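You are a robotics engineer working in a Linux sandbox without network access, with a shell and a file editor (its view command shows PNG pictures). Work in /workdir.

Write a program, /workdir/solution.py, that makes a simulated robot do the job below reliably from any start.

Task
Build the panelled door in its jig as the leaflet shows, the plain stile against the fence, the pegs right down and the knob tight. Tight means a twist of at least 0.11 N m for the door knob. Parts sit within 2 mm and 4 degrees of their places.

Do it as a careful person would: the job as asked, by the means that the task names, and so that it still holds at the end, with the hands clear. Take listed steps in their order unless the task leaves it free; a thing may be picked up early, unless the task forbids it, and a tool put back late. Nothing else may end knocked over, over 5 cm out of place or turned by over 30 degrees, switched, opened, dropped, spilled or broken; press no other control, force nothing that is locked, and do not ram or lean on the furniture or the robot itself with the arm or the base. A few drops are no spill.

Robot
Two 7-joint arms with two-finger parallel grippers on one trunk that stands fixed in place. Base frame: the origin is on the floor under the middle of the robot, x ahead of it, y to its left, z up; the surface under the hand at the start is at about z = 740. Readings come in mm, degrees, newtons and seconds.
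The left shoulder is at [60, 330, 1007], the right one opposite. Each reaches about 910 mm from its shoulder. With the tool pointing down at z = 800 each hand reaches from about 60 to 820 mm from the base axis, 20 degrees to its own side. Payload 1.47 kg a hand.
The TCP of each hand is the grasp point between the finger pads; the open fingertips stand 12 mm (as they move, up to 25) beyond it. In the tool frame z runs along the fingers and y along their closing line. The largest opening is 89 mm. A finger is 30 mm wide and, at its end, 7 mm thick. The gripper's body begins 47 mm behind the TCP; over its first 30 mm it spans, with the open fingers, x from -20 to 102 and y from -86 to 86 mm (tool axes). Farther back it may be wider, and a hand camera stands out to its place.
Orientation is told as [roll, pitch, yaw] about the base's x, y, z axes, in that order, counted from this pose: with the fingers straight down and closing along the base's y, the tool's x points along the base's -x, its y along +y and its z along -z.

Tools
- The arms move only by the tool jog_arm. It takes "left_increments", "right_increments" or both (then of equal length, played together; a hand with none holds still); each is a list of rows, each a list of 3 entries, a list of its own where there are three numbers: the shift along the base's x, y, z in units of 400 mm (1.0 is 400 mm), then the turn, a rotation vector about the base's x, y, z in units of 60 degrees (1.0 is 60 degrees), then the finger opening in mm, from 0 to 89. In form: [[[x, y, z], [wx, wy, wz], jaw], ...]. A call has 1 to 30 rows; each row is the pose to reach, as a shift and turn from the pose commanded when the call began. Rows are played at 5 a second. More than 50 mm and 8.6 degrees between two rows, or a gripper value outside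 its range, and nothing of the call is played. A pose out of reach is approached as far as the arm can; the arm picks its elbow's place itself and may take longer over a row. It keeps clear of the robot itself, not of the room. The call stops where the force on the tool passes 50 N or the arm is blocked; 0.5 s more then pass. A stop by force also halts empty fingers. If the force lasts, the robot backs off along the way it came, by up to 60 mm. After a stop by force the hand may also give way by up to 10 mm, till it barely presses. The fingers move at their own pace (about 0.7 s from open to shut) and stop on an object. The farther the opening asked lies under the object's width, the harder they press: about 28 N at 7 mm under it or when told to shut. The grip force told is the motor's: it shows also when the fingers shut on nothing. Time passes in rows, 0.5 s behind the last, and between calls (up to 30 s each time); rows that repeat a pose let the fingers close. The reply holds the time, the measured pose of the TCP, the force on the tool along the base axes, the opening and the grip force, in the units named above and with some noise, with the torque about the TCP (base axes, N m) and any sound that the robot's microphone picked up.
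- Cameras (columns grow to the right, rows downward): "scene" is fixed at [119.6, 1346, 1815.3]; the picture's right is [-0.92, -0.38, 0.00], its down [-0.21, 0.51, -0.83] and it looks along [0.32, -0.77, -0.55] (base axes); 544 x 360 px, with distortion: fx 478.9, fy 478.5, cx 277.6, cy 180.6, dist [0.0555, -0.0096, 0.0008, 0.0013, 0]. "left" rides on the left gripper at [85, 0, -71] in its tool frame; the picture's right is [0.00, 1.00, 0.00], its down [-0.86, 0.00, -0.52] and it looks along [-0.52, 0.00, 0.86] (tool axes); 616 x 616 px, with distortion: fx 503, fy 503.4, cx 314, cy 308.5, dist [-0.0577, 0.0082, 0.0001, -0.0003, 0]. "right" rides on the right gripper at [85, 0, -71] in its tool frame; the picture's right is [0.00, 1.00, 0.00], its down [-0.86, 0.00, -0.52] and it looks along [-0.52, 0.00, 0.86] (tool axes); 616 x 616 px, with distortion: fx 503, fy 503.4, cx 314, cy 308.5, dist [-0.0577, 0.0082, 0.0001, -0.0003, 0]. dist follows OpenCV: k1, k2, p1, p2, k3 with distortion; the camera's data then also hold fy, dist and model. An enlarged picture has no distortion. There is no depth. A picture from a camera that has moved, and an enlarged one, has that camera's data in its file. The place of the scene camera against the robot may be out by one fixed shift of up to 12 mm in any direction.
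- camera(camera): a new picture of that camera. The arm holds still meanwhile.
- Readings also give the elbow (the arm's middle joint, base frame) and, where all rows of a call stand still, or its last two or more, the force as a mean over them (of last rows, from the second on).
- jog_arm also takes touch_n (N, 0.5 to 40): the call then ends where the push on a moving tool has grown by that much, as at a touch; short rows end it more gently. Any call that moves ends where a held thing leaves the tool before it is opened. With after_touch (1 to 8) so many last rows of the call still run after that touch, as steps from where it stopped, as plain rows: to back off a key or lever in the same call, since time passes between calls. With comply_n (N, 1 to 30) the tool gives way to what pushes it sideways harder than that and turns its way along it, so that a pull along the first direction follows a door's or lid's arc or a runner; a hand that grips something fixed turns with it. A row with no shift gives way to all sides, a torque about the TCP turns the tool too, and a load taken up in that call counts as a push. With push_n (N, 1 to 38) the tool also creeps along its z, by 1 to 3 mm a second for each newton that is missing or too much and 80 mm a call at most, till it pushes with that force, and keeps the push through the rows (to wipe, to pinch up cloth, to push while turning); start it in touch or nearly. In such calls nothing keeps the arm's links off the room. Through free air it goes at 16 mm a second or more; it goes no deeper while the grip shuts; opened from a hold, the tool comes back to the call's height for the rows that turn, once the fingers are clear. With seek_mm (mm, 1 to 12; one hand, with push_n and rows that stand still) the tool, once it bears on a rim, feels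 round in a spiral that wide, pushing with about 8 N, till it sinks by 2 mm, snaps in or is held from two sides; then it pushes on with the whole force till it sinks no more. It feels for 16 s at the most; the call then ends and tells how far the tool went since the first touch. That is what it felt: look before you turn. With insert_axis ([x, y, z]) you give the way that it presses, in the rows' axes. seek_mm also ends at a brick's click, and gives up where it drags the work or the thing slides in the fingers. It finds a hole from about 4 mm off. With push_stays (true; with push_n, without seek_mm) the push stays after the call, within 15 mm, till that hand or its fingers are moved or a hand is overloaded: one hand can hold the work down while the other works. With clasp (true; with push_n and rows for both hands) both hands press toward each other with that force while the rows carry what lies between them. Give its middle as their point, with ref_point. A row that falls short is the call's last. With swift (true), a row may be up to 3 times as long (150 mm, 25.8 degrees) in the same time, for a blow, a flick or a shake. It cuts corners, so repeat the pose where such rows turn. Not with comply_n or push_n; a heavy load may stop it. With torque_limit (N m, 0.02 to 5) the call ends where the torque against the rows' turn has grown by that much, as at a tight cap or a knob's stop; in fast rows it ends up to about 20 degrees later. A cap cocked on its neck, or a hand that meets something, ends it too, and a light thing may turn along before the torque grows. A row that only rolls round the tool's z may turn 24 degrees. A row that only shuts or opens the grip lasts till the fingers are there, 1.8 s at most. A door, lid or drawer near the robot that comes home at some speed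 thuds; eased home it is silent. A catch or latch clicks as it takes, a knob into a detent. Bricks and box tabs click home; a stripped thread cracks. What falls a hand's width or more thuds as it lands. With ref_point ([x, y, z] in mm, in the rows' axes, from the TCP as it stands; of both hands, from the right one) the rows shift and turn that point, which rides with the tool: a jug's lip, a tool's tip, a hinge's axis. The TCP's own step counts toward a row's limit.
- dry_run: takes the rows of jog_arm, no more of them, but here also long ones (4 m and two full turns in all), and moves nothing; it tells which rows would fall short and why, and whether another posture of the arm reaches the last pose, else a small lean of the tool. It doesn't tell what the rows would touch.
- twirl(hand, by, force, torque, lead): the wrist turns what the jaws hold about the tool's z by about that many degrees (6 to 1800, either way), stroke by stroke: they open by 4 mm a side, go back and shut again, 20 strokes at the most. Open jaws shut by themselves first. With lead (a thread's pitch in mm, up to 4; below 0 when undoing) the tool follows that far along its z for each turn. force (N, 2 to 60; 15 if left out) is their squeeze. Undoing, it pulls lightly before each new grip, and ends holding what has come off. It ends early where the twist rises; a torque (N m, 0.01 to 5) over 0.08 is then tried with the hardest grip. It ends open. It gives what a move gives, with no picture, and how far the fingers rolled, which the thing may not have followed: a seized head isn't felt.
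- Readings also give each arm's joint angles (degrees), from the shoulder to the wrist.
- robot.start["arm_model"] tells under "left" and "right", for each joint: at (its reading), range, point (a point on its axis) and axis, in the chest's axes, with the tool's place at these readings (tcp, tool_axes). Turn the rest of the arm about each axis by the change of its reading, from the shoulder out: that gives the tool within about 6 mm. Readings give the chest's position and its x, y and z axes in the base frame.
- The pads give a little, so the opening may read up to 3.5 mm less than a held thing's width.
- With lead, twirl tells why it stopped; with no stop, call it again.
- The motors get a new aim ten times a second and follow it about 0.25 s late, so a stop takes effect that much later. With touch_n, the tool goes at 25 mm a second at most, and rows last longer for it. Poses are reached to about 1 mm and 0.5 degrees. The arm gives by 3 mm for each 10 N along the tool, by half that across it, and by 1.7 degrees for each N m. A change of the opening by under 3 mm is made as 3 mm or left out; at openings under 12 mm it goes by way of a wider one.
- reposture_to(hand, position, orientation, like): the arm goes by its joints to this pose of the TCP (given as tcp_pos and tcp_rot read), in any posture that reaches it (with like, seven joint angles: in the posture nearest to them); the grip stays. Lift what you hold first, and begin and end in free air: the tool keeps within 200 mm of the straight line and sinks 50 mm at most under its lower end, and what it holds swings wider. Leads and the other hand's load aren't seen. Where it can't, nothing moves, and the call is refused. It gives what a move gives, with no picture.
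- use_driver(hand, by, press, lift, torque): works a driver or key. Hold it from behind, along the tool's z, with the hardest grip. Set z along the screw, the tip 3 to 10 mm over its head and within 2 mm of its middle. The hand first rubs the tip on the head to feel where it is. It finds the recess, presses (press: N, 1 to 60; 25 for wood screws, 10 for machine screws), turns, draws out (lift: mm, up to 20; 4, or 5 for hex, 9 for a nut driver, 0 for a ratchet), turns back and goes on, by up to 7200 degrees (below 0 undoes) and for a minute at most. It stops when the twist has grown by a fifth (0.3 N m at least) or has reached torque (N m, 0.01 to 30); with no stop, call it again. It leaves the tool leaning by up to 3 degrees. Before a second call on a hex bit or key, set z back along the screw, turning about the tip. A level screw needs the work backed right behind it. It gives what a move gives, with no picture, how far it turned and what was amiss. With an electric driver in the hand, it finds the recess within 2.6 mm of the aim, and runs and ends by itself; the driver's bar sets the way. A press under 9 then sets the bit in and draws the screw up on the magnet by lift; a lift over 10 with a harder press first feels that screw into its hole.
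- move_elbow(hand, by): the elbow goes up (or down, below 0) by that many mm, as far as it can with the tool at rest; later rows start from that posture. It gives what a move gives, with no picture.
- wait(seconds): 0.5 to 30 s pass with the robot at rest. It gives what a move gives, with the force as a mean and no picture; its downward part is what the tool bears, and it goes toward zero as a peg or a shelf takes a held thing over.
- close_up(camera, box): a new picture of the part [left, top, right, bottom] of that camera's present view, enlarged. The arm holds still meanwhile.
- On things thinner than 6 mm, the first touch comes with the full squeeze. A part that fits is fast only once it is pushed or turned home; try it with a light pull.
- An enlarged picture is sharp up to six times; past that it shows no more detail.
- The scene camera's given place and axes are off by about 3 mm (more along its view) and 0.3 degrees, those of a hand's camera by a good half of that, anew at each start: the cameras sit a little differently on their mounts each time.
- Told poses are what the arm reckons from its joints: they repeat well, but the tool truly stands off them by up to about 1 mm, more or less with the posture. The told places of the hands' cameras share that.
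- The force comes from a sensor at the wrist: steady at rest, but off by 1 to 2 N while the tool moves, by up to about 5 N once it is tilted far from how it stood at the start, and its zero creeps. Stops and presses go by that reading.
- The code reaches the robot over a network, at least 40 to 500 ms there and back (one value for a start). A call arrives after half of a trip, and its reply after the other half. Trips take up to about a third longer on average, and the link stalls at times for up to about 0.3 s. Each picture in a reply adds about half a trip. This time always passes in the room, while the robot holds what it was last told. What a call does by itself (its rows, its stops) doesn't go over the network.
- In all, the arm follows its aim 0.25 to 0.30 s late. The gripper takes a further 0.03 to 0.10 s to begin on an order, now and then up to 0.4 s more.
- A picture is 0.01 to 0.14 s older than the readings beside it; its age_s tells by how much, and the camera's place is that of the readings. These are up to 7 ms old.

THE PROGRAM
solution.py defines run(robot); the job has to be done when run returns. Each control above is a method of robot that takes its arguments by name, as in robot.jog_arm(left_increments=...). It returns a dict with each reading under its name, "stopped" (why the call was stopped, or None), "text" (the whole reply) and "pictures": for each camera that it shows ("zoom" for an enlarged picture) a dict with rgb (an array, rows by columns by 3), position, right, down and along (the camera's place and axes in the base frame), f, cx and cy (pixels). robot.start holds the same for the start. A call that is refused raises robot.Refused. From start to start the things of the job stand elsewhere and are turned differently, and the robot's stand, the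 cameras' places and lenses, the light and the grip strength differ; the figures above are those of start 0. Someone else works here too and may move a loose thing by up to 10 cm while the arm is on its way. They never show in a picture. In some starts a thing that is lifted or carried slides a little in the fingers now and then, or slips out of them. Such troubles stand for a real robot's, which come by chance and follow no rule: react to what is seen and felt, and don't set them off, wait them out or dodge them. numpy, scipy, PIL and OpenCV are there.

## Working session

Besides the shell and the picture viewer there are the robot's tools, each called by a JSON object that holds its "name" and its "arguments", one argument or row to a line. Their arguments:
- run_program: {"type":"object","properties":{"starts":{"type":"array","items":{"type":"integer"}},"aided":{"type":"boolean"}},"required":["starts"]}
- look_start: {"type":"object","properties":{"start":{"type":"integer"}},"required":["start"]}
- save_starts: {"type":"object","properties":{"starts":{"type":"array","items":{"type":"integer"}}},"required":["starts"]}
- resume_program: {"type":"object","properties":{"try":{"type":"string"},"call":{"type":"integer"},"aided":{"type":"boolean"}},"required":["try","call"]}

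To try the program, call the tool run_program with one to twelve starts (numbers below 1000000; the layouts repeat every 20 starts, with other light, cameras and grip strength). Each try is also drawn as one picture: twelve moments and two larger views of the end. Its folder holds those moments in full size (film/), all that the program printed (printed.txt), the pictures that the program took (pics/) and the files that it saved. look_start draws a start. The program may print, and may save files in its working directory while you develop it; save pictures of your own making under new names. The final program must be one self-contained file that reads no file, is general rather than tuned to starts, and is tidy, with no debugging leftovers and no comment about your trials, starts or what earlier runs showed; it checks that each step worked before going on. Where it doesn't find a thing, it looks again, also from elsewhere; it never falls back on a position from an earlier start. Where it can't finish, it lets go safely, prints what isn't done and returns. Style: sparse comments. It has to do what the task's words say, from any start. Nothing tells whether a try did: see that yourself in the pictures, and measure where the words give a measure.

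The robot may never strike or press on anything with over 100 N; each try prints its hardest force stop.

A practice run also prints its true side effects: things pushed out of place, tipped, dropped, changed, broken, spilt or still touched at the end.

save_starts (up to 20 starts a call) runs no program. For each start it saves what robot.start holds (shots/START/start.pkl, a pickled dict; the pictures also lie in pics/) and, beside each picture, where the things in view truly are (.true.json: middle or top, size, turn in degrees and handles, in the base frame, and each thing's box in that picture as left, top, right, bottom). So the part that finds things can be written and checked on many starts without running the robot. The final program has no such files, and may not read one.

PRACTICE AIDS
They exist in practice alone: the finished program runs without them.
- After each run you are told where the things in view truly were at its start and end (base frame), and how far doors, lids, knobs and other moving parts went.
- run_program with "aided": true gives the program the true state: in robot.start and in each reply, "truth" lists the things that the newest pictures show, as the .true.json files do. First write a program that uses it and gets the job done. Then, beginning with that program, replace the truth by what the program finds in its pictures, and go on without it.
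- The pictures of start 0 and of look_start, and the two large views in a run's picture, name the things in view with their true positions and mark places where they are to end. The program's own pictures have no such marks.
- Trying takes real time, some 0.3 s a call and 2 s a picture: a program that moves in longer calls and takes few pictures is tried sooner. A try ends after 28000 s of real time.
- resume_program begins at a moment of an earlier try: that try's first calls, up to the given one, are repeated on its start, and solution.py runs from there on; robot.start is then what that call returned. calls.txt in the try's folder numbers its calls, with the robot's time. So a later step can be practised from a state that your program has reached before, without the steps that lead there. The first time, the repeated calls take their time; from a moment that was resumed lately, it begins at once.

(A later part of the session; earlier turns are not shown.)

{"name": "run_program", "arguments": {
  "starts": [2,4],
  "aided": true
}}

```text
start 2: the program crashed; ended at 325 s after 172 calls; force stops 0; side effects: none; picture: runs/015_start2/film.png
truly, at the start (base frame, mm): plain stile middle [620.0, 257.0, 749.0], turned -179.0 degrees; knob stile middle [578.0, -153.0, 755.0], turned -6.0 degrees; muntin middle [659.0, -420.0, 749.0], turned 179.0 degrees; door rail middle [613.0, 352.0, 749.0], turned 81.0 degrees; door panel middle [687.0, 480.0, 748.0], turned 166.0 degrees; door rail middle [654.0, -234.0, 749.0], turned -92.0 degrees; door panel middle [640.0, -316.0, 748.0], turned 0.0 degrees; walnut peg middle [556.0, 537.0, 760.0], turned -125.0 degrees; walnut peg middle [480.0, 420.0, 764.0], turned -90.0 degrees; walnut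 peg middle [480.0, 380.0, 764.0], turned -90.0 degrees; walnut peg middle [480.0, 340.0, 764.0], turned -90.0 degrees; door knob middle [490.0, -267.0, 754.0], turned 59.0 degrees
truly, at the end (base frame, mm): plain stile middle [685.0, 49.0, 761.0], turned -90.0 degrees; knob stile middle [578.0, -153.0, 755.0], turned -6.0 degrees; muntin middle [605.0, 49.0, 761.0], turned -90.0 degrees; door rail middle [605.0, 159.0, 761.0], turned 90.0 degrees; door panel middle [645.0, 48.0, 760.0], turned 90.0 degrees; door rail middle [605.0, -62.0, 761.0], turned -89.0 degrees; door panel middle [566.0, 48.0, 760.0], turned 90.0 degrees; walnut peg middle [556.0, 537.0, 760.0], turned -125.0 degrees; walnut peg middle [480.0, 340.0, 764.0], turned -90.0 degrees; door knob middle [490.0, -267.0, 754.0], turned 59.0 degrees
yaw -0.0, tilt 0.0) 44 0.3
set muntin stopped in r [ 0.9  0.3 -0.2] [-0.5 -0.4  2.1]
   built plain stile [ 0.  -1.1 -0. ] 0.56
   built rail [ 0.6 -1.  -0.1] 1.00
   built rail [ 0.3 -1.8  0.4] 0.97
   built panel [ 0.6 -2.1 -0. ] 1.00
lane muntin [-111.4    0.4    0.1] -1.6
take muntin (493.8, 50.1, 752.0 | yaw -89.9, tilt 0.0) right fit 1.00 [-0.1 -0.3 -0. ] (0.0, 0.0, 27.2 | yaw -0.0, tilt 0.0) 44 0.1
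  caught -174.6 -174.5 [-6.3 -1.8  3.6] -0.39
  caught -174.3 -171.1 [-0.8  1.   2.4] -0.11
  caught -174.2 -173.9 [-5.8 -2.7  5.3] 0.41
slid muntin -150.7 [-1.6  0.1  3.6]
pushed muntin right 0.1 [-0.1  0.1 -0.2] None
   built plain stile [-0.1 -1.  -0.1] 0.73
   built rail [ 0.8 -0.6  0. ] 1.00
   built rail [ 0.2 -1.7  0.5] 0.97
HOME muntin [-0.1 -0.9 -0.1]
take panel (639.8, -316.2, 740.0 | yaw 179.9, tilt 0.0) right fit 1.00 [ 0.2 -0.3 -0. ] (0.0, 0.0, 23.3 | yaw -0.0, tilt 0.0) 70 0.3
set panel stopped in r [ 0.3 -0.4 -0.2] [ 0.  -0.3  0.6]
   built plain stile [-0.1 -1.1 -0. ] 0.80
   built rail [ 0.7 -0.7  0. ] 1.00
   built rail [ 0.3 -1.7  0.5] 0.97
   built muntin [-0.1 -0.9 -0.1] 1.00
lane panel [-84.8  -0.3  -0.1] -1.5
take panel (481.1, 49.4, 752.0 | yaw -90.1, tilt 0.0) right fit 1.00 [-0.1  0.3 -0. ] (0.0, 0.0, 23.3 | yaw -0.0, tilt 0.0) 70 0.1
slid panel -166.9 [-0.2 -0.1  0.2]
pushed panel right -0.0 [-0.1 -0.1  0.1] None
   built plain stile [-0.1 -1.  -0. ] 0.62
   built rail [ 0.7 -0.5 -0. ] 0.99
   built rail [ 0.2 -1.7  0.6] 0.97
   built muntin [-0.4 -0.9 -0.7] 0.22
Traceback (most recent call last):
  File "solution.py", line 1447, in run
    Door(robot).build()
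    ~~~~~~~~~~~~~~~~~^^
  File "solution.py", line 1434, in build
    self.search(self.jig.pose(vec(-110, 0, 0)) if self.last_seen is None else self.last_seen)
    ~~~~~~~~~~~^^^^^^^^^^^^^^^^^^^^^^^^^^^^^^^^^^^^^^^^^^^^^^^^^^^^^^^^^^^^^^^^^^^^^^^^^^^^^^
  File "solution.py", line 1049, in search
    self.survey()
    ~~~~~~~~~~~^^
  File "solution.py", line 1012, in survey
    views += [self.look_down(x, middle + y) for y in (480, 160, -480, -160)]
              ~~~~~~~~~~~~~~^^^^^^^^^^^^^^^
  File "solution.py", line 1002, in look_down
    hand = self.hands[y < 0]
           ~~~~~~~~~~^^^^^^^
TypeError: list indices must be integers or slices, not numpy.bool

start 4: the program crashed; ended at 570 s after 269 calls; force stops 0; side effects: none; picture: runs/015_start4/film.png
truly, at the start (base frame, mm): plain stile middle [489.0, 157.0, 749.0], turned 7.0 degrees; knob stile middle [508.0, -267.0, 755.0], turned 174.0 degrees; muntin middle [481.0, -535.0, 749.0], turned -10.0 degrees; door rail middle [543.0, 230.0, 749.0], turned 88.0 degrees; door panel middle [631.0, 339.0, 748.0], turned 20.0 degrees; door rail middle [535.0, -335.0, 749.0], turned -90.0 degrees; door panel middle [538.0, -425.0, 748.0], turned -11.0 degrees; walnut peg middle [452.0, 422.0, 760.0], turned -39.0 degrees; walnut peg middle [380.0, 320.0, 764.0], turned -90.0 degrees; walnut peg middle [380.0, 280.0, 764.0], turned -90.0 degrees; walnut peg middle [380.0, 240.0, 764.0], turned -90.0 degrees; door knob middle [375.0, -364.0, 754.0], turned -57.0 degrees; leaflet middle [820.0, -40.0, 873.0], turned -98.0 degrees
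truly, at the end (base frame, mm): plain stile middle [585.0, -49.0, 761.0], turned -90.0 degrees; knob stile middle [508.0, -267.0, 755.0], turned 174.0 degrees; muntin middle [506.0, -47.0, 761.0], turned 90.0 degrees; door rail middle [505.0, 63.0, 761.0], turned 89.0 degrees; door panel middle [467.0, -47.0, 760.0], turned -90.0 degrees; door rail middle [505.0, -159.0, 761.0], turned -90.0 degrees; door panel middle [545.0, -48.0, 760.0], turned 90.0 degrees; walnut peg middle [452.0, 422.0, 760.0], turned -39.0 degrees; walnut peg middle [380.0, 280.0, 764.0], turned -90.0 degrees; walnut peg middle [380.0, 240.0, 764.0], turned -90.0 degrees; door knob middle [375.0, -364.0, 754.0], turned -57.0 degrees; leaflet middle [820.0, -40.0, 873.0], turned -98.0 degrees
l [0.  2.5 0. ] 2.5
pushed panel right 0.2 [-0.7 -0.3  0.2] None
   built plain stile [ 0.1  0.9 -0. ] 0.88
   built rail [-0.5  2.7 -1.1] 0.99
   built rail [ 0.2  0.7 -0. ] 0.98
   built muntin [0.6 2.2 0.2] 0.83
lane panel [-0.2  2.5  0. ] 2.3
pushed panel right -0.2 [-0.4 -0.3  0.1] None
   built plain stile [ 0.1  0.9 -0. ] 0.89
   built rail [-0.4  2.7 -1.1] 1.00
   built rail [ 0.2  0.7 -0.1] 0.98
   built muntin [0.6 2.2 0.2] 0.85
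lane panel [0.  2.5 0. ] 2.4
pushed panel right -0.1 [-0.9  0.   0.1] None
   built plain stile [ 0.1  1.  -0. ] 0.90
   built rail [-0.4  2.7 -1.1] 0.99
   built rail [ 0.3  0.8 -0.1] 0.98
   built muntin [0.7 2.3 0.2] 0.86
lane panel [0.  2.5 0. ] 2.4
pushed panel right -0.1 [-0.1 -0.1 -0.1] None
   built plain stile [ 0.   0.9 -0. ] 0.91
   built rail [-0.5  2.6 -1.1] 0.99
   built rail [-0.   0.5 -0.1] 0.98
   built muntin [0.5 2.1 0.1] 0.83
lane panel [0.  2.5 0. ] 2.3
pushed panel right 0.3 [-0.3 -0.2 -0.3] None
   built plain stile [ 0.1  1.  -0. ] 0.88
   built rail [-0.3  2.7 -1.1] 1.00
   built rail [ 0.2  0.8 -0.1] 0.97
   built muntin [0.7 2.1 0.2] 0.90
lane panel [-0.3  2.5  0. ] 2.5
pushed panel right 0.2 [-0.2 -0.2  0.1] None
   built plain stile [ 0.1  0.9 -0. ] 0.88
   built rail [-0.3  2.7 -1.1] 0.99
   built rail [ 0.2  0.8 -0.1] 1.00
   built muntin [0.7 2.2 0.2] 0.87
lane panel [-0.2  2.5  0. ] 2.5
pushed panel right 0.3 [-0.4  0.  -0.4] None
   built plain stile [ 0.1  1.  -0. ] 0.90
   built rail [-0.4  2.7 -1.1] 0.99
   built rail [ 0.2  0.7 -0.1] 0.99
   built muntin [0.6 2.3 0.2] 0.86
lane panel [-0.3  2.5  0. ] 2.4
pushed panel right 0.6 [0.1 0.  0.1] None
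   built plain stile [ 0.  1. -0.] 0.92
   built rail [-0.5  2.6 -1. ] 0.99
   built rail [ 0.1  0.5 -0.1] 0.98
   built muntin [0.6 2.1 0.2] 0.83
lane panel [-0.6  2.5  0. ] 2.3
pushed panel right -0.0 [-0.9  0.2  0.1] None
   built plain stile [ 0.   0.8 -0. ] 0.92
   built rail [-0.5  2.6 -1.1] 0.99
   built rail [ 0.1  0.5 -0.1] 0.98
   built muntin [0.8 2.  0. ] 0.85
Traceback (most recent call last):
  File "solution.py", line 1447, in run
    Door(robot).build()
    ~~~~~~~~~~~~~~~~~^^
  File "solution.py", line 1431, in build
    raise GiveUp('the %s will not go in' % step.kind)
<run_path>.GiveUp: the panel will not go in
```

```bash
cd /workdir && ls dev tmp | head -100 && wc -l dev/s*.py && cat dev/s0_head.py dev/s1_shapes.py
```

```text
dev:
all.py
base0.py
build.sh
data.py
mont.py
py
s0_head.py
s1_shapes.py
s2_vision.py
s2b_find.py
s3_arm.py
s4_bench.py
s5_door.py
sheet.py
vt.py

tmp:
a.png
sheet0.png
sheet1.png
sheet2.png
sheet3.png
t.py
t2.py
x.py
  104 dev/s0_head.py
  122 dev/s1_shapes.py
  249 dev/s2_vision.py
  202 dev/s2b_find.py
  171 dev/s3_arm.py
  326 dev/s4_bench.py
  273 dev/s5_door.py
   21 dev/sheet.py
 1468 total
"""Builds the panelled door in its jig, in the leaflet's order.

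Lengths are in mm, angles in degrees. A hand's frame has its origin at the TCP, x away from its
camera, y along the closing line and z up the fingers. A part's frame has its origin in the
middle of its underside, x along it, and its groove (if it has just one) toward -y.
"""
import itertools
from collections import Counter, namedtuple

import cv2
import numpy as np
from scipy.ndimage import gaussian_filter1d
from scipy.optimize import linprog
from scipy.spatial.transform import Rotation

TABLE = 740.0
UP = np.array([0.0, 0.0, 1.0])


class Trouble(Exception):
    """A step went wrong in a way that a fresh look and another try may mend."""


class GiveUp(Exception):
    """The job cannot be finished."""


def vec(*values):
    return np.array(values, float)


def unit(v):
    return v / (np.linalg.norm(v, axis=-1, keepdims=True) + 1e-9)


def wrap(angle, period=360.0):
    return (angle + period / 2) % period - period / 2


def turn(yaw=0.0, pitch=0.0, roll=0.0):
    return Rotation.from_euler('xyz', [roll, pitch, yaw], degrees=True).as_matrix()


def spin(rotvec):
    return Rotation.from_rotvec(rotvec, degrees=True).as_matrix()


def rotvec(matrix):
    return Rotation.from_matrix(matrix).as_rotvec(degrees=True)


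class Pose:
    def __init__(self, p=(0, 0, 0), R=None):
        self.p = np.array(p, float)
        self.R = np.eye(3) if R is None else np.array(R, float)

    def __call__(self, points):
        return np.asarray(points, float) @ self.R.T + self.p

    def __mul__(self, other):
        return Pose(self(other.p), self.R @ other.R)

    def inv(self):
        return Pose(-self.p @ self.R, self.R.T)

    def local(self, points):
        return (np.asarray(points, float) - self.p) @ self.R

    def shifted(self, d):
        return Pose(self.p + d, self.R)

    def raised(self, dz):
        return self.shifted(dz * UP)

    def at_height(self, z):
        return self.raised(z - self.p[2])

    @property
    def yaw(self):
        return float(np.degrees(np.arctan2(-self.R[0, 1], self.R[1, 1])))

    @property
    def tilt(self):
        return float(np.degrees(np.arccos(np.clip(self.R[2, 2], -1, 1))))

    def __repr__(self):
        return '(%.1f, %.1f, %.1f | yaw %.1f, tilt %.1f)' % (*self.p, self.yaw, self.tilt)


def flat(x, y, z, yaw=0.0):
    return Pose((x, y, z), turn(yaw))


OPEN = 89.0
LENS = vec(-85.0, 0.0, 70.6)
LENS_TILT = 31.2
CAMERA = Pose(LENS, turn(0, -LENS_TILT) @ np.array([[0, 1, 0], [1, 0, 0], [0, 0, -1.0]]))


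def tip_depth(gap):
    """How far the fingertips stand beyond the TCP; they swing on 55 mm links."""
    return np.sqrt(55.0 ** 2 - (35.5 - (OPEN - gap) / 2) ** 2) - 29.9


# ---------------------------------------------------------------- shapes

HOLE = 5.25
BOARD = 12.0


class Shape:
    """A thing's material and its boxes (x0, x1, y0, y1, z0, z1)."""

    def __init__(self, wood, boxes):
        self.wood = wood
        self.boxes = np.array(boxes, float).reshape(-1, 3, 2)
        self.low, self.high = self.boxes[:, :, 0].min(0), self.boxes[:, :, 1].max(0)

    def contains(self, points):
        points = np.asarray(points)[..., None, :]
        return ((self.boxes[:, :, 0] < points) & (points < self.boxes[:, :, 1])).all(-1).any(-1)


class Flat(Shape):
    """With points on its main face, and along the upper edges of its first boxes and holes."""

    def __init__(self, wood, boxes, holes=(), edged=None, pitch=3.0):
        super().__init__(wood, boxes)
        self.holes = holes
        rows = []
        for box in self.boxes[:edged]:
            for axis, end in itertools.product((0, 1), (0, 1)):
                low, high = box[1 - axis]
                out = np.eye(3)[axis] * (2 * end - 1)
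                for s in np.linspace(low + 2.5, high - 2.5, int((high - low - 5) / pitch) + 2):
                    point = vec(s, s, box[2, 1])
                    point[axis] = box[axis, end]
                    if not (self.contains(point + 0.3 * (out - UP)) or self.contains(point + 0.3 * (UP - out))):
                        rows.append((*point, *out, box[2, 1] - box[2, 0]))
        for x, y, z in holes:
            for a in np.arange(16) * np.pi / 8:
                radial = vec(np.cos(a), np.sin(a), 0)
                rows.append((*(vec(x, y, z) + HOLE * radial), *-radial, 0.0))
        rows = np.array(rows)
        self.points, self.normals, self.drops = rows[:, :3], rows[:, 3:6], rows[:, 6]
        (x0, x1), (y0, y1), (_, top) = self.boxes[0]
        xs, ys = (np.linspace(a + 6, b - 6, 11 if b - a > 100 else 3) for a, b in ((x0, x1), (y0, y1)))
        self.face = np.array(list(itertools.product(xs, ys, [top])))


class Turned(Shape):
    """A body of revolution about z, in convex pieces of (height, radius) rings."""

    def __init__(self, pieces, boxes, face):
        super().__init__('walnut', boxes)
        self.face = np.array(face, float)
        a = np.arange(32) * np.pi / 16
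        self.pieces = [np.vstack([np.c_[r * np.cos(a), r * np.sin(a), z + 0 * a] for z, r in piece])
                       for piece in pieces]


STILE = Flat('oak', [(-130, 130, -18, 18, 0, 18)], [(-109, -5, 18), (109, -5, 18)])
SHAPES = {
    'plain stile': STILE,
    'knob stile': STILE,
    'rail': Flat('oak', [(-61.8, 61.8, -20, 20, 0, 18), (-88.6, 88.6, -13, 11, 6, 12), (-68, 68, 11, 20, 6, 12)],
                  [(-75, -1, 12), (75, -1, 12)]),
    'muntin': Flat('oak', [(-89.5, 89.5, -16, 16, 0, 18), (-95.7, 95.7, -9, 9, 6, 12)]),
    'panel': Flat('pine', [(-96, 96, -29, 29, 6.5, 11), (-89.5, 89.5, -22.5, 22.5, 0, 11.5),
                            (-82, 82, -15, 15, 0, 16)], edged=1),
    'rack': Flat('beech', [(-82, 82, -20, 20, 0, 16)]),
    # The jig's origin is on the board, in the middle of the fence's inner face; x points to the fence.
    'jig': Flat('beech', [(0, 22, -155, 155, 0, 9), (-26, 0, 131, 155, 0, 9), (-26, 0, -155, -131, 0, 9),
                          (-36, -26, 133, 155, 0, 9), (-36, -26, -155, -133, 0, 9),
                          (-248, 22, -155, 155, -BOARD, 0)], edged=3),
    # The leaflet leans back from its lower edge, in whose middle its origin lies.
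    'leaflet': Flat('paper', [(h / 2, 195, -212, 212, h, h + 30) for h in range(0, 270, 30)], edged=1),
    'peg': Turned([[(0, 3), (3, 5), (37, 5), (40, 3)]], [(-5, 5, -5, 5, 0, 40)], [(0, 0, z) for z in range(3, 39, 3)]),
    'knob': Turned([[(12, 7), (17.5, 15), (23, 15), (25.5, 10.5), (27, 2)], [(0, 10), (3, 10), (7, 7)],
                    [(7, 7), (12, 7)]], [(-14, 14, -14, 14, 14, 27), (-10, 10, -10, 10, 0, 14)],
                   list(itertools.product((-7, 0, 7), (-7, 0, 7), (20,)))),
}
PARTS = {'plain stile': 1, 'rail': 2, 'panel': 2, 'muntin': 1, 'knob stile': 1, 'peg': 4, 'knob': 1}


class Thing:
    def __init__(self, kind, pose, fit=0.0):
        self.kind, self.pose, self.fit = kind, pose, fit
        self.shape = SHAPES[kind]
        self.built = False

    @property
    def middle(self):
        return self.pose((self.shape.low + self.shape.high) / 2)

    def __repr__(self):
        return '%s %r' % (self.kind, self.pose)


def corners(box):
    return np.array(list(itertools.product(*box)))


def finger_boxes(gap):
    """Each finger's plate, rib and links, in the hand's frame."""
    tip, inner = -tip_depth(gap), gap / 2
    boxes = []
    for side in (1, -1):
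        for half, thick, z0, z1 in ((16, 7.5, 0, 40), (8, 13.5, 8, 40), (14, 19, 38, 48), (8, 33, 48, 58)):
            boxes.append([(-half, half), sorted((side * inner, side * (inner + thick))), (tip + z0, tip + z1)])
    return np.array(boxes, float)


def hidden(eye, points, things):
    """Which points have one of the things between themselves and the eye."""
    covered = np.zeros(len(points), bool)
    for thing in things:
        start, end = thing.pose.local(eye), thing.pose.local(points)
        ray = end - start
        ray[np.abs(ray) < 1e-6] = 1e-6
        for box in thing.shape.boxes:
            a, b = (box[:, 0] + 0.2 - start) / ray, (box[:, 1] - 0.2 - start) / ray
            covered |= np.maximum(np.minimum(a, b).max(1), 0) < np.minimum(np.maximum(a, b).min(1), 1)
    return covered
```

```bash
cd /workdir && cat dev/s2_vision.py dev/s2b_find.py
```

```text
# ---------------------------------------------------------------- pictures and edge fitting

# log(R/G), log(G) and log(B/G), counted from the bench top's.
TINTS = {'bench': (0, 0, 0), 'oak': (0.50, 0.2, -0.25), 'pine': (0.33, 0.6, -0.02), 'beech': (0.43, 0.35, -0.09),
         'walnut': (0.57, -0.6, -0.03), 'board': (0.40, -0.3, 0.10), 'paper': (0.21, 0.65, 0.2)}
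TINT_SPREAD = vec(0.09, 0.36, 0.09)


def likeness(tint, *stuffs):
    """Near 1 where the tint is that of one of these materials."""
    misfit = np.min([(((tint - TINTS[stuff]) / TINT_SPREAD) ** 2).sum(-1) for stuff in stuffs], 0)
    return (1 / (1 + (misfit / 3.5) ** 3)).astype(np.float32)


class View:
    """One picture of a hand's camera. mount corrects the told place of the camera."""

    def __init__(self, picture, hand_pose, gap, mount=None, green=(-0.19, 4.7, -0.25)):
        self.image = np.asarray(picture['rgb'], np.float32)
        logs = np.log(cv2.GaussianBlur(self.image, (0, 0), 0.8) + 8)
        tint = logs - logs[..., 1:2] * (1, 0, 1)
        bench = (tint[..., 0] < -0.04) & (tint[..., 2] < -0.06) & (tint[..., 0] + tint[..., 2] < -0.28)
        self.green = np.median(tint[bench], 0) if bench.mean() > 0.08 else green
        self.tint = (tint - self.green).astype(np.float32)
        self.size = vec(*self.image.shape[1::-1])
        self.focal = vec(picture['f'], picture.get('fy', picture['f']))
        self.centre = vec(picture['cx'], picture['cy'])
        self.dist = np.array(picture['dist'], float) if 'dist' in picture else np.zeros(5)
        self.hand, self.gap = hand_pose, gap
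        self.told = hand_pose * CAMERA
        self.correct(mount or Pose())

    def correct(self, mount):
        self.camera = self.told * mount
        self.eye = self.camera.p
        self.fingers = np.zeros(self.image.shape[:2], np.uint8)
        for box in finger_boxes(self.gap):
            hull = cv2.convexHull(self.project(self.hand(corners(box))).round().astype(np.int32))
            cv2.fillConvexPoly(self.fingers, hull, 1)
        self.fingers = cv2.dilate(self.fingers, np.ones((13, 13), np.uint8))

    def project(self, points):
        q = self.camera.local(points)
        xy = np.clip(q[..., :2] / np.maximum(q[..., 2:], 1.0), -1.6, 1.6)
        x, y = xy[..., 0], xy[..., 1]
        k1, k2, p1, p2, k3 = self.dist
        r2 = x * x + y * y
        gain = 1 + r2 * (k1 + r2 * (k2 + r2 * k3))
        bent = np.stack([x * gain + 2 * p1 * x * y + p2 * (r2 + 2 * x * x),
                         y * gain + p1 * (r2 + 2 * y * y) + 2 * p2 * x * y], -1)
        return bent * self.focal + self.centre

    def on_plane(self, pixels, z):
        plain = ((np.asarray(pixels, float) - self.centre) / self.focal).reshape(-1, 1, 2)
        xy = cv2.undistortPoints(plain, np.eye(3), self.dist).reshape(-1, 2)
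        rays = np.c_[xy, np.ones(len(xy))] @ self.camera.R.T
        return self.eye + rays * ((z - self.eye[2]) / np.minimum(rays[:, 2], -1e-3))[:, None]

    def shows(self, pixels, border=4):
        inside = ((pixels > border) & (pixels < self.size - 1 - border)).all(-1)
        u, v = np.moveaxis(np.clip(pixels, 0, self.size - 1).astype(int), -1, 0)
        return inside & (self.fingers[v, u] == 0)

    def sample(self, pixels, image=None):
        image = self.image if image is None else image
        grid = np.atleast_3d(pixels).astype(np.float32) if pixels.ndim == 3 else pixels[:, None].astype(np.float32)
        values = cv2.remap(image, grid[..., 0], grid[..., 1], cv2.INTER_LINEAR, borderMode=cv2.BORDER_REPLICATE)
        return values if pixels.ndim == 3 else values[:, 0]

    def scale(self, point):
        """Pixels to the millimetre at that point."""
        return self.focal[0] / max(self.camera.local(point)[2], 20.0)

    def find_edges(self, pixels, normals, span, inner=None):
        """Along each normal, the offset to the clearest step away from the inner colour, and its height."""
        steps = np.arange(-np.ceil(span) - 3, np.ceil(span) + 3.1, 0.5)
        along = normals[:, ::-1] * (1, -1)
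        lines = pixels[:, None] + steps[None, :, None] * normals[:, None]
        profile = sum(self.sample(lines + t * along[:, None]) for t in (-1.5, -0.5, 0.5, 1.5)) / 4
        if inner is None:
            inner = np.median(profile[:, :5].mean(1), 0)
        slope = gaussian_filter1d(profile, 1.6, axis=1, order=1, mode='nearest') * 2
        beyond = profile[:, np.minimum(np.arange(len(steps)) + 5, len(steps) - 1)]
        before = profile[:, np.maximum(np.arange(len(steps)) - 5, 0)]
        away = unit(beyond - inner)
        # Light changes the inner colour's brightness but hardly its hue.
        unlike = np.linalg.norm(unit(before) - unit(inner), axis=-1)
        response = np.maximum((slope * away).sum(-1), 0) / (1 + (unlike / 0.2) ** 2)
        best = (response * np.exp(-0.4 * (steps / span) ** 2) * (np.abs(steps) <= span)).argmax(1)
        rows = np.arange(len(pixels))
        signal = (slope * unit(beyond - before)[rows, best][:, None]).sum(-1)
        for _ in range(2):
            best = np.clip(best, 2, len(steps) - 3)
            best = best + np.stack([signal[rows, best + k] for k in (-1, 0, 1)]).argmax(0) - 1
        a, b, c = (signal[rows, best + k] for k in (-1, 0, 1))
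        offset = steps[best] + 0.5 * np.clip((a - c) / np.minimum(2 * (a - 2 * b + c), -1e-6), -1, 1)
        contrast = np.where((b >= a) & (b >= c), response[rows, best], 0)
        return offset, contrast / (np.linalg.norm(before[rows, best], axis=-1) + 60)


def outline(view, thing, others, fine):
    """The thing's visible edge points in the room, with their pixels and outward normals."""
    shape, pose = thing.shape, thing.pose
    if isinstance(shape, Turned):
        hulls = []
        for piece in shape.pieces:
            ring = pose(piece)
            ring = ring[cv2.convexHull(view.project(ring).astype(np.float32), returnPoints=False)[:, 0]]
            hulls.append((ring, view.project(ring)))
        points, normals = [], []
        for ring, flat_ring in hulls:
            sides = np.roll(flat_ring, -1, 0) - flat_ring
            run = np.r_[0, np.cumsum(np.linalg.norm(sides, axis=1))]
            spots = np.linspace(0, run[-1], 48, endpoint=False) + 1e-3
            i = np.searchsorted(run, spots) - 1
            f = ((spots - run[i]) / (run[i + 1] - run[i]))[:, None]
            for point, normal in zip(ring[i] * (1 - f) + np.roll(ring, -1, 0)[i] * f, unit(sides[i])[:, ::-1] * (1, -1)):
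                probe = tuple(view.project(point) + 2 * normal)
                if all(cv2.pointPolygonTest(h.astype(np.float32), probe, False) < 0 for _, h in hulls):
                    points.append(point)
                    normals.append(normal)
        points, normals = np.array(points), np.array(normals)
        pixels = view.project(points)
        keep = ~hidden(view.eye, points, others)
    else:
        points, out = pose(shape.points), shape.normals @ pose.R.T
        pixels = view.project(points)
        along = unit(view.project(points + 0.5 * np.cross(pose.R[:, 2], out)) - pixels)
        normals = along[:, ::-1] * (1, -1)
        normals *= np.sign(((view.project(points + 0.5 * out) - pixels) * normals).sum(1))[:, None]
        flank = ((view.project(points - shape.drops[:, None] * pose.R[:, 2]) - pixels) * normals).sum(1)
        flank /= view.scale(pose.p)
        # A narrow strip of side face beyond an edge would be taken for the edge.
        keep = (flank < 0.25) | (fine & (flank > 3.0))
        probes = points - 0.6 * out + 0.4 * pose.R[:, 2]
        keep &= ~hidden(view.eye, probes, others + [thing])
        for other in others:
            keep &= ~other.shape.contains(other.pose.local(points + 2 * out - 1.5 * pose.R[:, 2]))
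    keep &= view.shows(pixels) & view.shows(pixels + 4 * normals)
    return points[keep], pixels[keep], normals[keep]


def solve(rows, offsets, weights, prior, drift, width):
    """Robust least squares for a step, with a prior that pulls the drift back to zero."""
    step = np.zeros(rows.shape[1])
    for softness in (3, 2, 1.4, 1, 1):
        w = weights / (1 + ((offsets - rows @ step) / (softness * width)) ** 2) ** 2
        normal = (rows * w[:, None]).T @ rows + np.diag(prior ** -2.0)
        step = np.linalg.solve(normal, rows.T @ (w * offsets) - drift / prior ** 2)
    return step


def sensitivity(view, points, normals, pivot):
    """How far each edge pixel moves along its normal for a shift (mm) or a turn (degrees) about pivot."""
    base = view.project(points)
    shift = np.stack([((view.project(points + 0.1 * e) - base) * normals).sum(1) * 10 for e in np.eye(3)], 1)
    return np.c_[shift, np.radians(np.cross(points - pivot, shift))]


# How far a fit may move a thing: three shifts and three turns.
LEVEL = vec(30, 30, 0.05, 0.005, 0.005, 20)
SHIFT = vec(30, 30, 0.05, 0.005, 0.005, 0.005)
LEANING = vec(30, 30, 1.0, 1.0, 1.0, 20)


def refine(thing, view, others=(), prior=None, spans=(5, 3, 1.6, 1.0, 1.0), frame=np.eye(3)):
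    """A copy of the thing, fitted to the view's edges. Its fit is the share of its edges and colour that is there."""
    others = [t for t in others if t is not thing]
    thing = Thing(thing.kind, thing.pose)
    if prior is None and isinstance(thing.shape, Turned):
        prior = SHIFT if abs(thing.pose.R[2, 2]) > 0.9 else LEVEL
    elif prior is None:
        prior = LEVEL if thing.pose.tilt < 0.5 else LEANING
    drift = np.zeros(6)
    for span in spans:
        points, pixels, normals = outline(view, thing, others, span < 1.5)
        if len(points) < 8:
            return thing
        pivot, scale = thing.middle, view.scale(points.mean(0))
        inner = np.median(view.sample(pixels - 0.7 * (min(span, 4) * scale + 2) * normals), 0)
        offsets, contrast = view.find_edges(pixels, normals, max(span * scale, 1.5), inner)
        rows = sensitivity(view, points, normals, pivot) / scale
        rows, offsets = np.c_[rows[:, :3] @ frame, rows[:, 3:] @ frame], offsets / scale
        weights, width = np.clip((contrast - 0.015) / 0.05, 0, 1), max(0.25, 0.4 / scale)
        step = solve(rows, offsets, weights * 0.2 / width ** 2, prior, drift, width + max(span - 1.2, 0) / 3)
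        drift += step
        R = spin(frame @ step[3:])
        thing.pose = Pose(pivot + frame @ step[:3] + R @ (thing.pose.p - pivot), R @ thing.pose.R)
    found = (weights > 0.15) & (np.abs(offsets - rows @ step) < 2.2 * width)
    face = thing.pose(thing.shape.face)
    face = face[in_sight(view, face, others)]
    if len(face):
        colour = likeness(view.sample(view.project(face), view.tint), thing.shape.wood).mean()
        thing.fit = found.mean() * min(1.0, colour + 0.25)
    return thing


def in_sight(view, points, things=()):
    return view.shows(view.project(points)) & ~hidden(view.eye, points + 0.4 * UP, things)


def share_in_view(view, thing, others=()):
    points = thing.pose(thing.shape.face if isinstance(thing.shape, Turned) else thing.shape.points)
    return in_sight(view, points, [t for t in others if t.kind != 'rack']).mean()


# The open left-hand finger's outline as its camera sees it: ends of straight edges, in the hand's frame.
FINGER_EDGES = np.array([[(-14.76, 47.6, -10.81), (-14.76, 50.8, -10.81)], [(-9, 44.63, -10.88), (10, 44.63, -10.88)],
                         [(14.9, 44.63, -6), (14.9, 44.63, 14)], [(-15.76, 51.58, -7), (-15.76, 51.58, 2)]])


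def finger_outline(view):
    f = np.linspace(0, 1, 12)[:, None]
    points, normals = [], []
    for side in (1, -1):
        centre = view.project(view.hand(vec(0, 48 * side, 5)))
        for a, b in FINGER_EDGES * (1, side, 1):
            line = view.hand(a * (1 - f) + b * f)
            pixels = view.project(line)
            normal = unit(pixels[-1] - pixels[0])[::-1] * (1, -1)
            points.append(line)
            normals.append(np.tile(normal * np.sign((pixels[5] - centre) @ normal), (len(f), 1)))
    return np.vstack(points), np.vstack(normals)


def find_mount(views):
    """How the camera truly sits against its told place, from where it sees its own open fingers."""
    drift = np.zeros(6)
    for view in views:
        view.correct(Pose())
    for span in (16, 10, 5, 2.5, 2):
        rows, offsets, weights = [], [], []
        for view in views:
            points, normals = finger_outline(view)
            pixels = view.project(points)
            inner = np.median(view.sample(pixels - (span + 2) * normals), 0)
            offset, contrast = view.find_edges(pixels, normals, span, inner)
            row = -sensitivity(view, points, normals, view.eye)
            rows.append(np.c_[row[:, :3] @ view.told.R, row[:, 3:] @ view.told.R])
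            offsets.append(offset)
            weights.append(np.clip((contrast - 0.02) / 0.08, 0, 1))
        rows, offsets, weights = map(np.concatenate, (rows, offsets, weights))
        step = solve(rows, offsets, weights * 0.3 / len(views), vec(1.2, 1.2, 1.2, 0.08, 0.08, 0.08), drift, span / 3)
        drift += step
        for view in views:
            view.correct(Pose(drift[:3], spin(drift[3:])))
    return Pose(drift[:3], spin(drift[3:]))


# ---------------------------------------------------------------- finding things

class Mosaic:
    """The views laid together as seen from straight above, true for what lies at height z."""
    CORNER, CELL, SIZE = vec(160, -800), 2.0, (450, 800)

    def __init__(self, views, z):
        self.z = z
        cells = np.moveaxis(np.indices(self.SIZE), 0, -1)
        grid = np.dstack([self.CORNER + self.CELL * cells, np.full(self.SIZE, z)])
        nearest = np.full(self.SIZE, np.inf)
        layers = np.zeros((*self.SIZE, 9), np.float32)
        for view in views:
            pixels = view.project(grid)
            tint = view.sample(pixels, view.tint)
            slopes = [cv2.Sobel(tint, -1, *d) * vec(1, 0.5, 1) / 4 for d in ((0, 1), (1, 0))]
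            distance = np.where(view.shows(pixels), np.linalg.norm(grid - view.eye, axis=-1), np.inf)
            layers[distance < nearest] = np.dstack([tint, *slopes])[distance < nearest]
            nearest = np.minimum(nearest, distance)
        self.seen, self.tint = np.isfinite(nearest), layers[..., :3]
        self.edges = []
        for a in np.arange(12) * np.pi / 12:
            step = np.linalg.norm(layers[..., 3:6] * np.cos(a) + layers[..., 6:] * np.sin(a), axis=-1)
            self.edges.append(cv2.GaussianBlur(cv2.dilate(np.clip(step / 0.2 - 0.25, 0, 1), None), (3, 3), 0))
        self.edges = np.array(self.edges)
        green = cv2.erode(((likeness(self.tint, 'bench') > 0.5) & self.seen).astype(np.uint8), np.ones((7, 7)))
        self.bench = np.ones(self.SIZE, np.uint8)
        if green.any():
            self.bench = cv2.fillConvexPoly(green * 0, cv2.convexHull(cv2.findNonZero(green)), 1)
            self.bench = cv2.dilate(self.bench, np.ones((7, 7)))

    def cells(self, points):
        cells = np.rint((points[..., :2] - self.CORNER) / self.CELL).astype(int)
        return np.clip(cells[..., 0], 0, self.SIZE[0] - 1), np.clip(cells[..., 1], 0, self.SIZE[1] - 1)

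    def places(self, mask):
        return self.CORNER + self.CELL * np.argwhere(mask)

    def match(self, kind, count):
        """The best places for a flat shape by its colour and outline: (score, x, y, yaw)."""
        shape = SHAPES[kind]
        colour = likeness(self.tint, shape.wood) * self.seen
        solid = cv2.morphologyEx((colour > 0.3).astype(np.uint8), cv2.MORPH_CLOSE, np.ones((9, 9)))
        depth = cv2.distanceTransform(solid, cv2.DIST_L2, 3) * self.CELL
        spots = self.places(depth > np.ptp(shape.boxes[0, :2], axis=1).min() / 2 - 5)
        centre = shape.face.mean(0)
        sides = []
        for normal in ((1, 0, 0), (-1, 0, 0), (0, 1, 0), (0, -1, 0)):
            points = shape.points[(shape.normals @ normal > 0.99) & (shape.drops > 0)]
            sides.append((points[np.linspace(0, len(points) - 1, 12).astype(int)] - centre, 90 * abs(normal[1])))
        found = []
        for yaw in np.arange(0, 360 if kind == 'jig' else 180, 1.5):
            R = turn(yaw)
            face = ((shape.face - centre) @ R.T)[:, :2]
            good = spots[sum(solid[self.cells(spots + corner)] for corner in face[[0, 2, -3, -1]]) > 2]
            inside = colour[self.cells(good[:, None] + face)].mean(1)
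            good = good[inside > 0.55]
            if not len(good):
                continue
            edge = np.array([self.edges[int(round((yaw + facing) / 15)) % 12]
                             [self.cells(good[:, None] + (points @ R.T)[:, :2])].mean(1) for points, facing in sides])
            score = np.minimum(inside[inside > 0.55] + 0.15, 1) * edge.mean(0)
            found += [(score[i], *(good[i] - (R @ centre)[:2]), yaw) for i in np.argsort(-score)[:40]]
        best = []
        for one in sorted(found, reverse=True):
            if len(best) < count and all(np.hypot(one[1] - b[1], one[2] - b[2]) > 20 for b in best):
                best.append(one)
        return best


def best_view(views, thing):
    return max(views, key=lambda view: share_in_view(view, thing) - np.linalg.norm(view.eye - thing.middle) / 2000)


def find_jig(views):
    for _, x, y, yaw in Mosaic(views, TABLE + BOARD + 9).match('jig', 2):
        jig = Thing('jig', flat(x, y, TABLE + BOARD, yaw))
        jig = refine(jig, best_view(views, jig))
        if jig.fit > 0.6:
            return jig
    return None


def find_leaflet(views):
    """The leaflet, by the long lower edge of the largest white patch on the bench."""
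    mosaic = Mosaic(views, TABLE)
    paper = ((likeness(mosaic.tint, 'paper') > 0.5) & mosaic.seen & (mosaic.bench > 0)).astype(np.uint8)
    paper = cv2.morphologyEx(cv2.morphologyEx(paper, cv2.MORPH_CLOSE, np.ones((5, 5))), cv2.MORPH_OPEN, np.ones((3, 3)))
    patches = cv2.findContours(paper, cv2.RETR_EXTERNAL, cv2.CHAIN_APPROX_NONE)[0]
    if not patches:
        return None
    hull = cv2.approxPolyDP(cv2.convexHull(max(patches, key=len)), 2.5, True)[:, 0, ::-1]
    hull = mosaic.CORNER + mosaic.CELL * hull
    for a, b in sorted(zip(hull, np.roll(hull, -1, 0)), key=lambda ends: (ends[0] + ends[1])[0]):
        if 385 < np.linalg.norm(b - a) < 450:
            return Thing('leaflet', flat(*(a + b) / 2, TABLE, wrap(np.degrees(np.arctan2(*(a - b)[::-1])) + 90, 180)))
    return None


def support(things, points):
    """For each point, the height of the highest surface over or under it."""
    heights = np.full(len(points), TABLE)
    for thing in things:
        if isinstance(thing.shape, Flat) and thing.kind != 'leaflet':
            local = thing.pose.local(np.c_[points[:, :2], np.full(len(points), thing.middle[2])])
            for box in thing.shape.boxes:
                over = ((box[:2, 0] < local[:, :2]) & (local[:, :2] < box[:2, 1])).all(1)
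                heights[over] = np.maximum(heights[over], thing.pose(local[over] * (1, 1, 0) + box[2, 1] * UP)[:, 2])
    return heights


def resting(kind, x, y, yaw, things):
    """The poses that a flat part may have here: level on one of the surfaces, or leaning across them."""
    under = np.vstack([[(a, b, box[2, 0]) for a in np.linspace(*box[0] + (2, -2), 25) for b in np.linspace(*box[1] + (2, -2), 5)]
                       for box in SHAPES[kind].boxes])
    heights = support(things, flat(x, y, 0, yaw)(under))
    levels = {round(z, 1) for z in heights if np.mean(np.abs(heights - z) < 0.5) > 0.4}
    poses = [flat(x, y, z, yaw) for z in levels]
    if np.ptp(heights) > 2:
        z, rise, roll = linprog((1, 0, 0), -np.c_[np.ones(len(under)), under[:, :2]], under[:, 2] - heights,
                                bounds=[(None, None), (-0.4, 0.4), (-0.6, 0.6)]).x
        poses.append(Pose((x, y, z), turn(yaw, -np.degrees(np.arctan(rise)), np.degrees(np.arctan(roll)))))
    return poses


def overlap(a, b, slack=(1, 1, 3)):
    """The share of a's face that lies within b."""
    points = b.pose.local(a.pose(a.shape.face))
    return ((points > b.shape.low - slack) & (points < b.shape.high + slack)).all(1).mean()


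def has_stud(view, stile):
    around = stile.pose([(x, 2 + y, z) for x in (-1.5, 0, 1.5) for y in (-1.5, 0, 1.5) for z in (23, 26, 29)])
    tint = view.sample(view.project(around), view.tint)
    wood = np.median(view.sample(view.project(stile.pose(stile.shape.face)), view.tint), 0)
    return np.percentile((tint - wood) @ (-1, 0, 1), 75) > 0.2


def find_flat(views, kinds, known):
    """The flat things of these kinds that the views show, apart from the known ones, best first."""
    mosaic = Mosaic(views, TABLE + 18)
    found = []
    for kind in {'plain stile' if 'stile' in kind else kind for kind in kinds}:
        for score, x, y, yaw in mosaic.match(kind, 6 + len(known)):
            guess = Thing(kind, flat(x, y, mosaic.z - SHAPES[kind].face[0, 2], yaw))
            if score < 0.55 or any(overlap(guess, t, (8, 8, 30)) > 0.85 for t in known if t.kind in PARTS):
                continue
            view, tries = best_view(views, guess), []
            for pose in resting(kind, x, y, yaw, known):
                # What lies higher or lower than the mosaic's plane shows off its place there.
                top = pose(guess.shape.face.mean(0))
                pose = pose.shifted(view.on_plane(view.project(vec(x, y, mosaic.z)), top[2])[0] - top)
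                tries += [refine(Thing(kind, pose * flat(0, 0, 0, half)), view, known)
                          for half in ((0, 180) if guess.shape.holes else (0,))]
            thing = max(tries, key=lambda t: t.fit)
            if kind == 'plain stile' and has_stud(view, thing):
                thing.kind = 'knob stile'
            thing.fit *= score
            found.append(thing)
    return best_apart([t for t in found if t.kind in kinds], known)


def best_apart(found, known):
    kept = []
    for thing in sorted(found, key=lambda t: -t.fit):
        if thing.fit > 0.45 and all(overlap(thing, other) < 0.5 for other in kept + known if other.kind in PARTS):
            kept.append(thing)
    return kept


def rack_holes(things):
    return [flat(*rack.pose(vec(x, 0, 4))) for rack in things if rack.kind == 'rack' for x in (-60, -20, 20, 60)]


def find_turned(views, kinds, known):
    """Pegs and knob, standing or lying: dark patches that keep their place and outline in every view."""
    guesses = [Thing('peg', pose) for pose in rack_holes(known)]
    bench = Mosaic(views, TABLE)
    for view in views:
        mask = cv2.morphologyEx((likeness(view.tint, 'walnut') > 0.6).astype(np.uint8), cv2.MORPH_OPEN, np.ones((3, 3)))
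        for patch in cv2.findContours(mask * (1 - view.fingers), cv2.RETR_EXTERNAL, cv2.CHAIN_APPROX_NONE)[0]:
            spots = view.on_plane(patch[:, 0], TABLE + 15)
            centre, size, _ = box = cv2.minAreaRect(spots[:, :2].astype(np.float32))
            if not (5 < min(size) < 42 and max(size) < 60 and bench.bench[bench.cells(vec(*centre))]):
                continue
            pixel = view.project(vec(*centre, TABLE + 15))
            floor = support(known, vec(*centre, TABLE)[None])[0]
            heading = box[2] + (90 if size[1] > size[0] else 0)
            for kind, height, R in [('peg', 20, np.eye(3)), ('peg', 5, turn(heading, 90)), ('knob', 13.5, np.eye(3))]:
                if (kind == 'knob') == (min(size) > 19) and (height > 5 or max(size) > 30):
                    middle = view.on_plane(pixel, floor + height)[0]
                    guesses.append(Thing(kind, Pose(middle - R[:, 2] * SHAPES[kind].high[2] / 2, R)))
    found = []
    for guess in guesses:
        shown = sorted((view for view in views if share_in_view(view, guess) > 0.99),
                       key=lambda view: np.linalg.norm(view.eye - guess.middle))
        if guess.kind in kinds and shown:
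            fits = [refine(guess, view, known, spans=(4, 2, 1, 1)) for view in shown[:3]]
            thing = fits[0]
            thing.fit = np.mean([t.fit * (np.linalg.norm(t.middle - thing.middle) < 6) for t in fits])
            found.append(thing)
    return best_apart(found, [t for t in known if isinstance(t.shape, Turned)])
```

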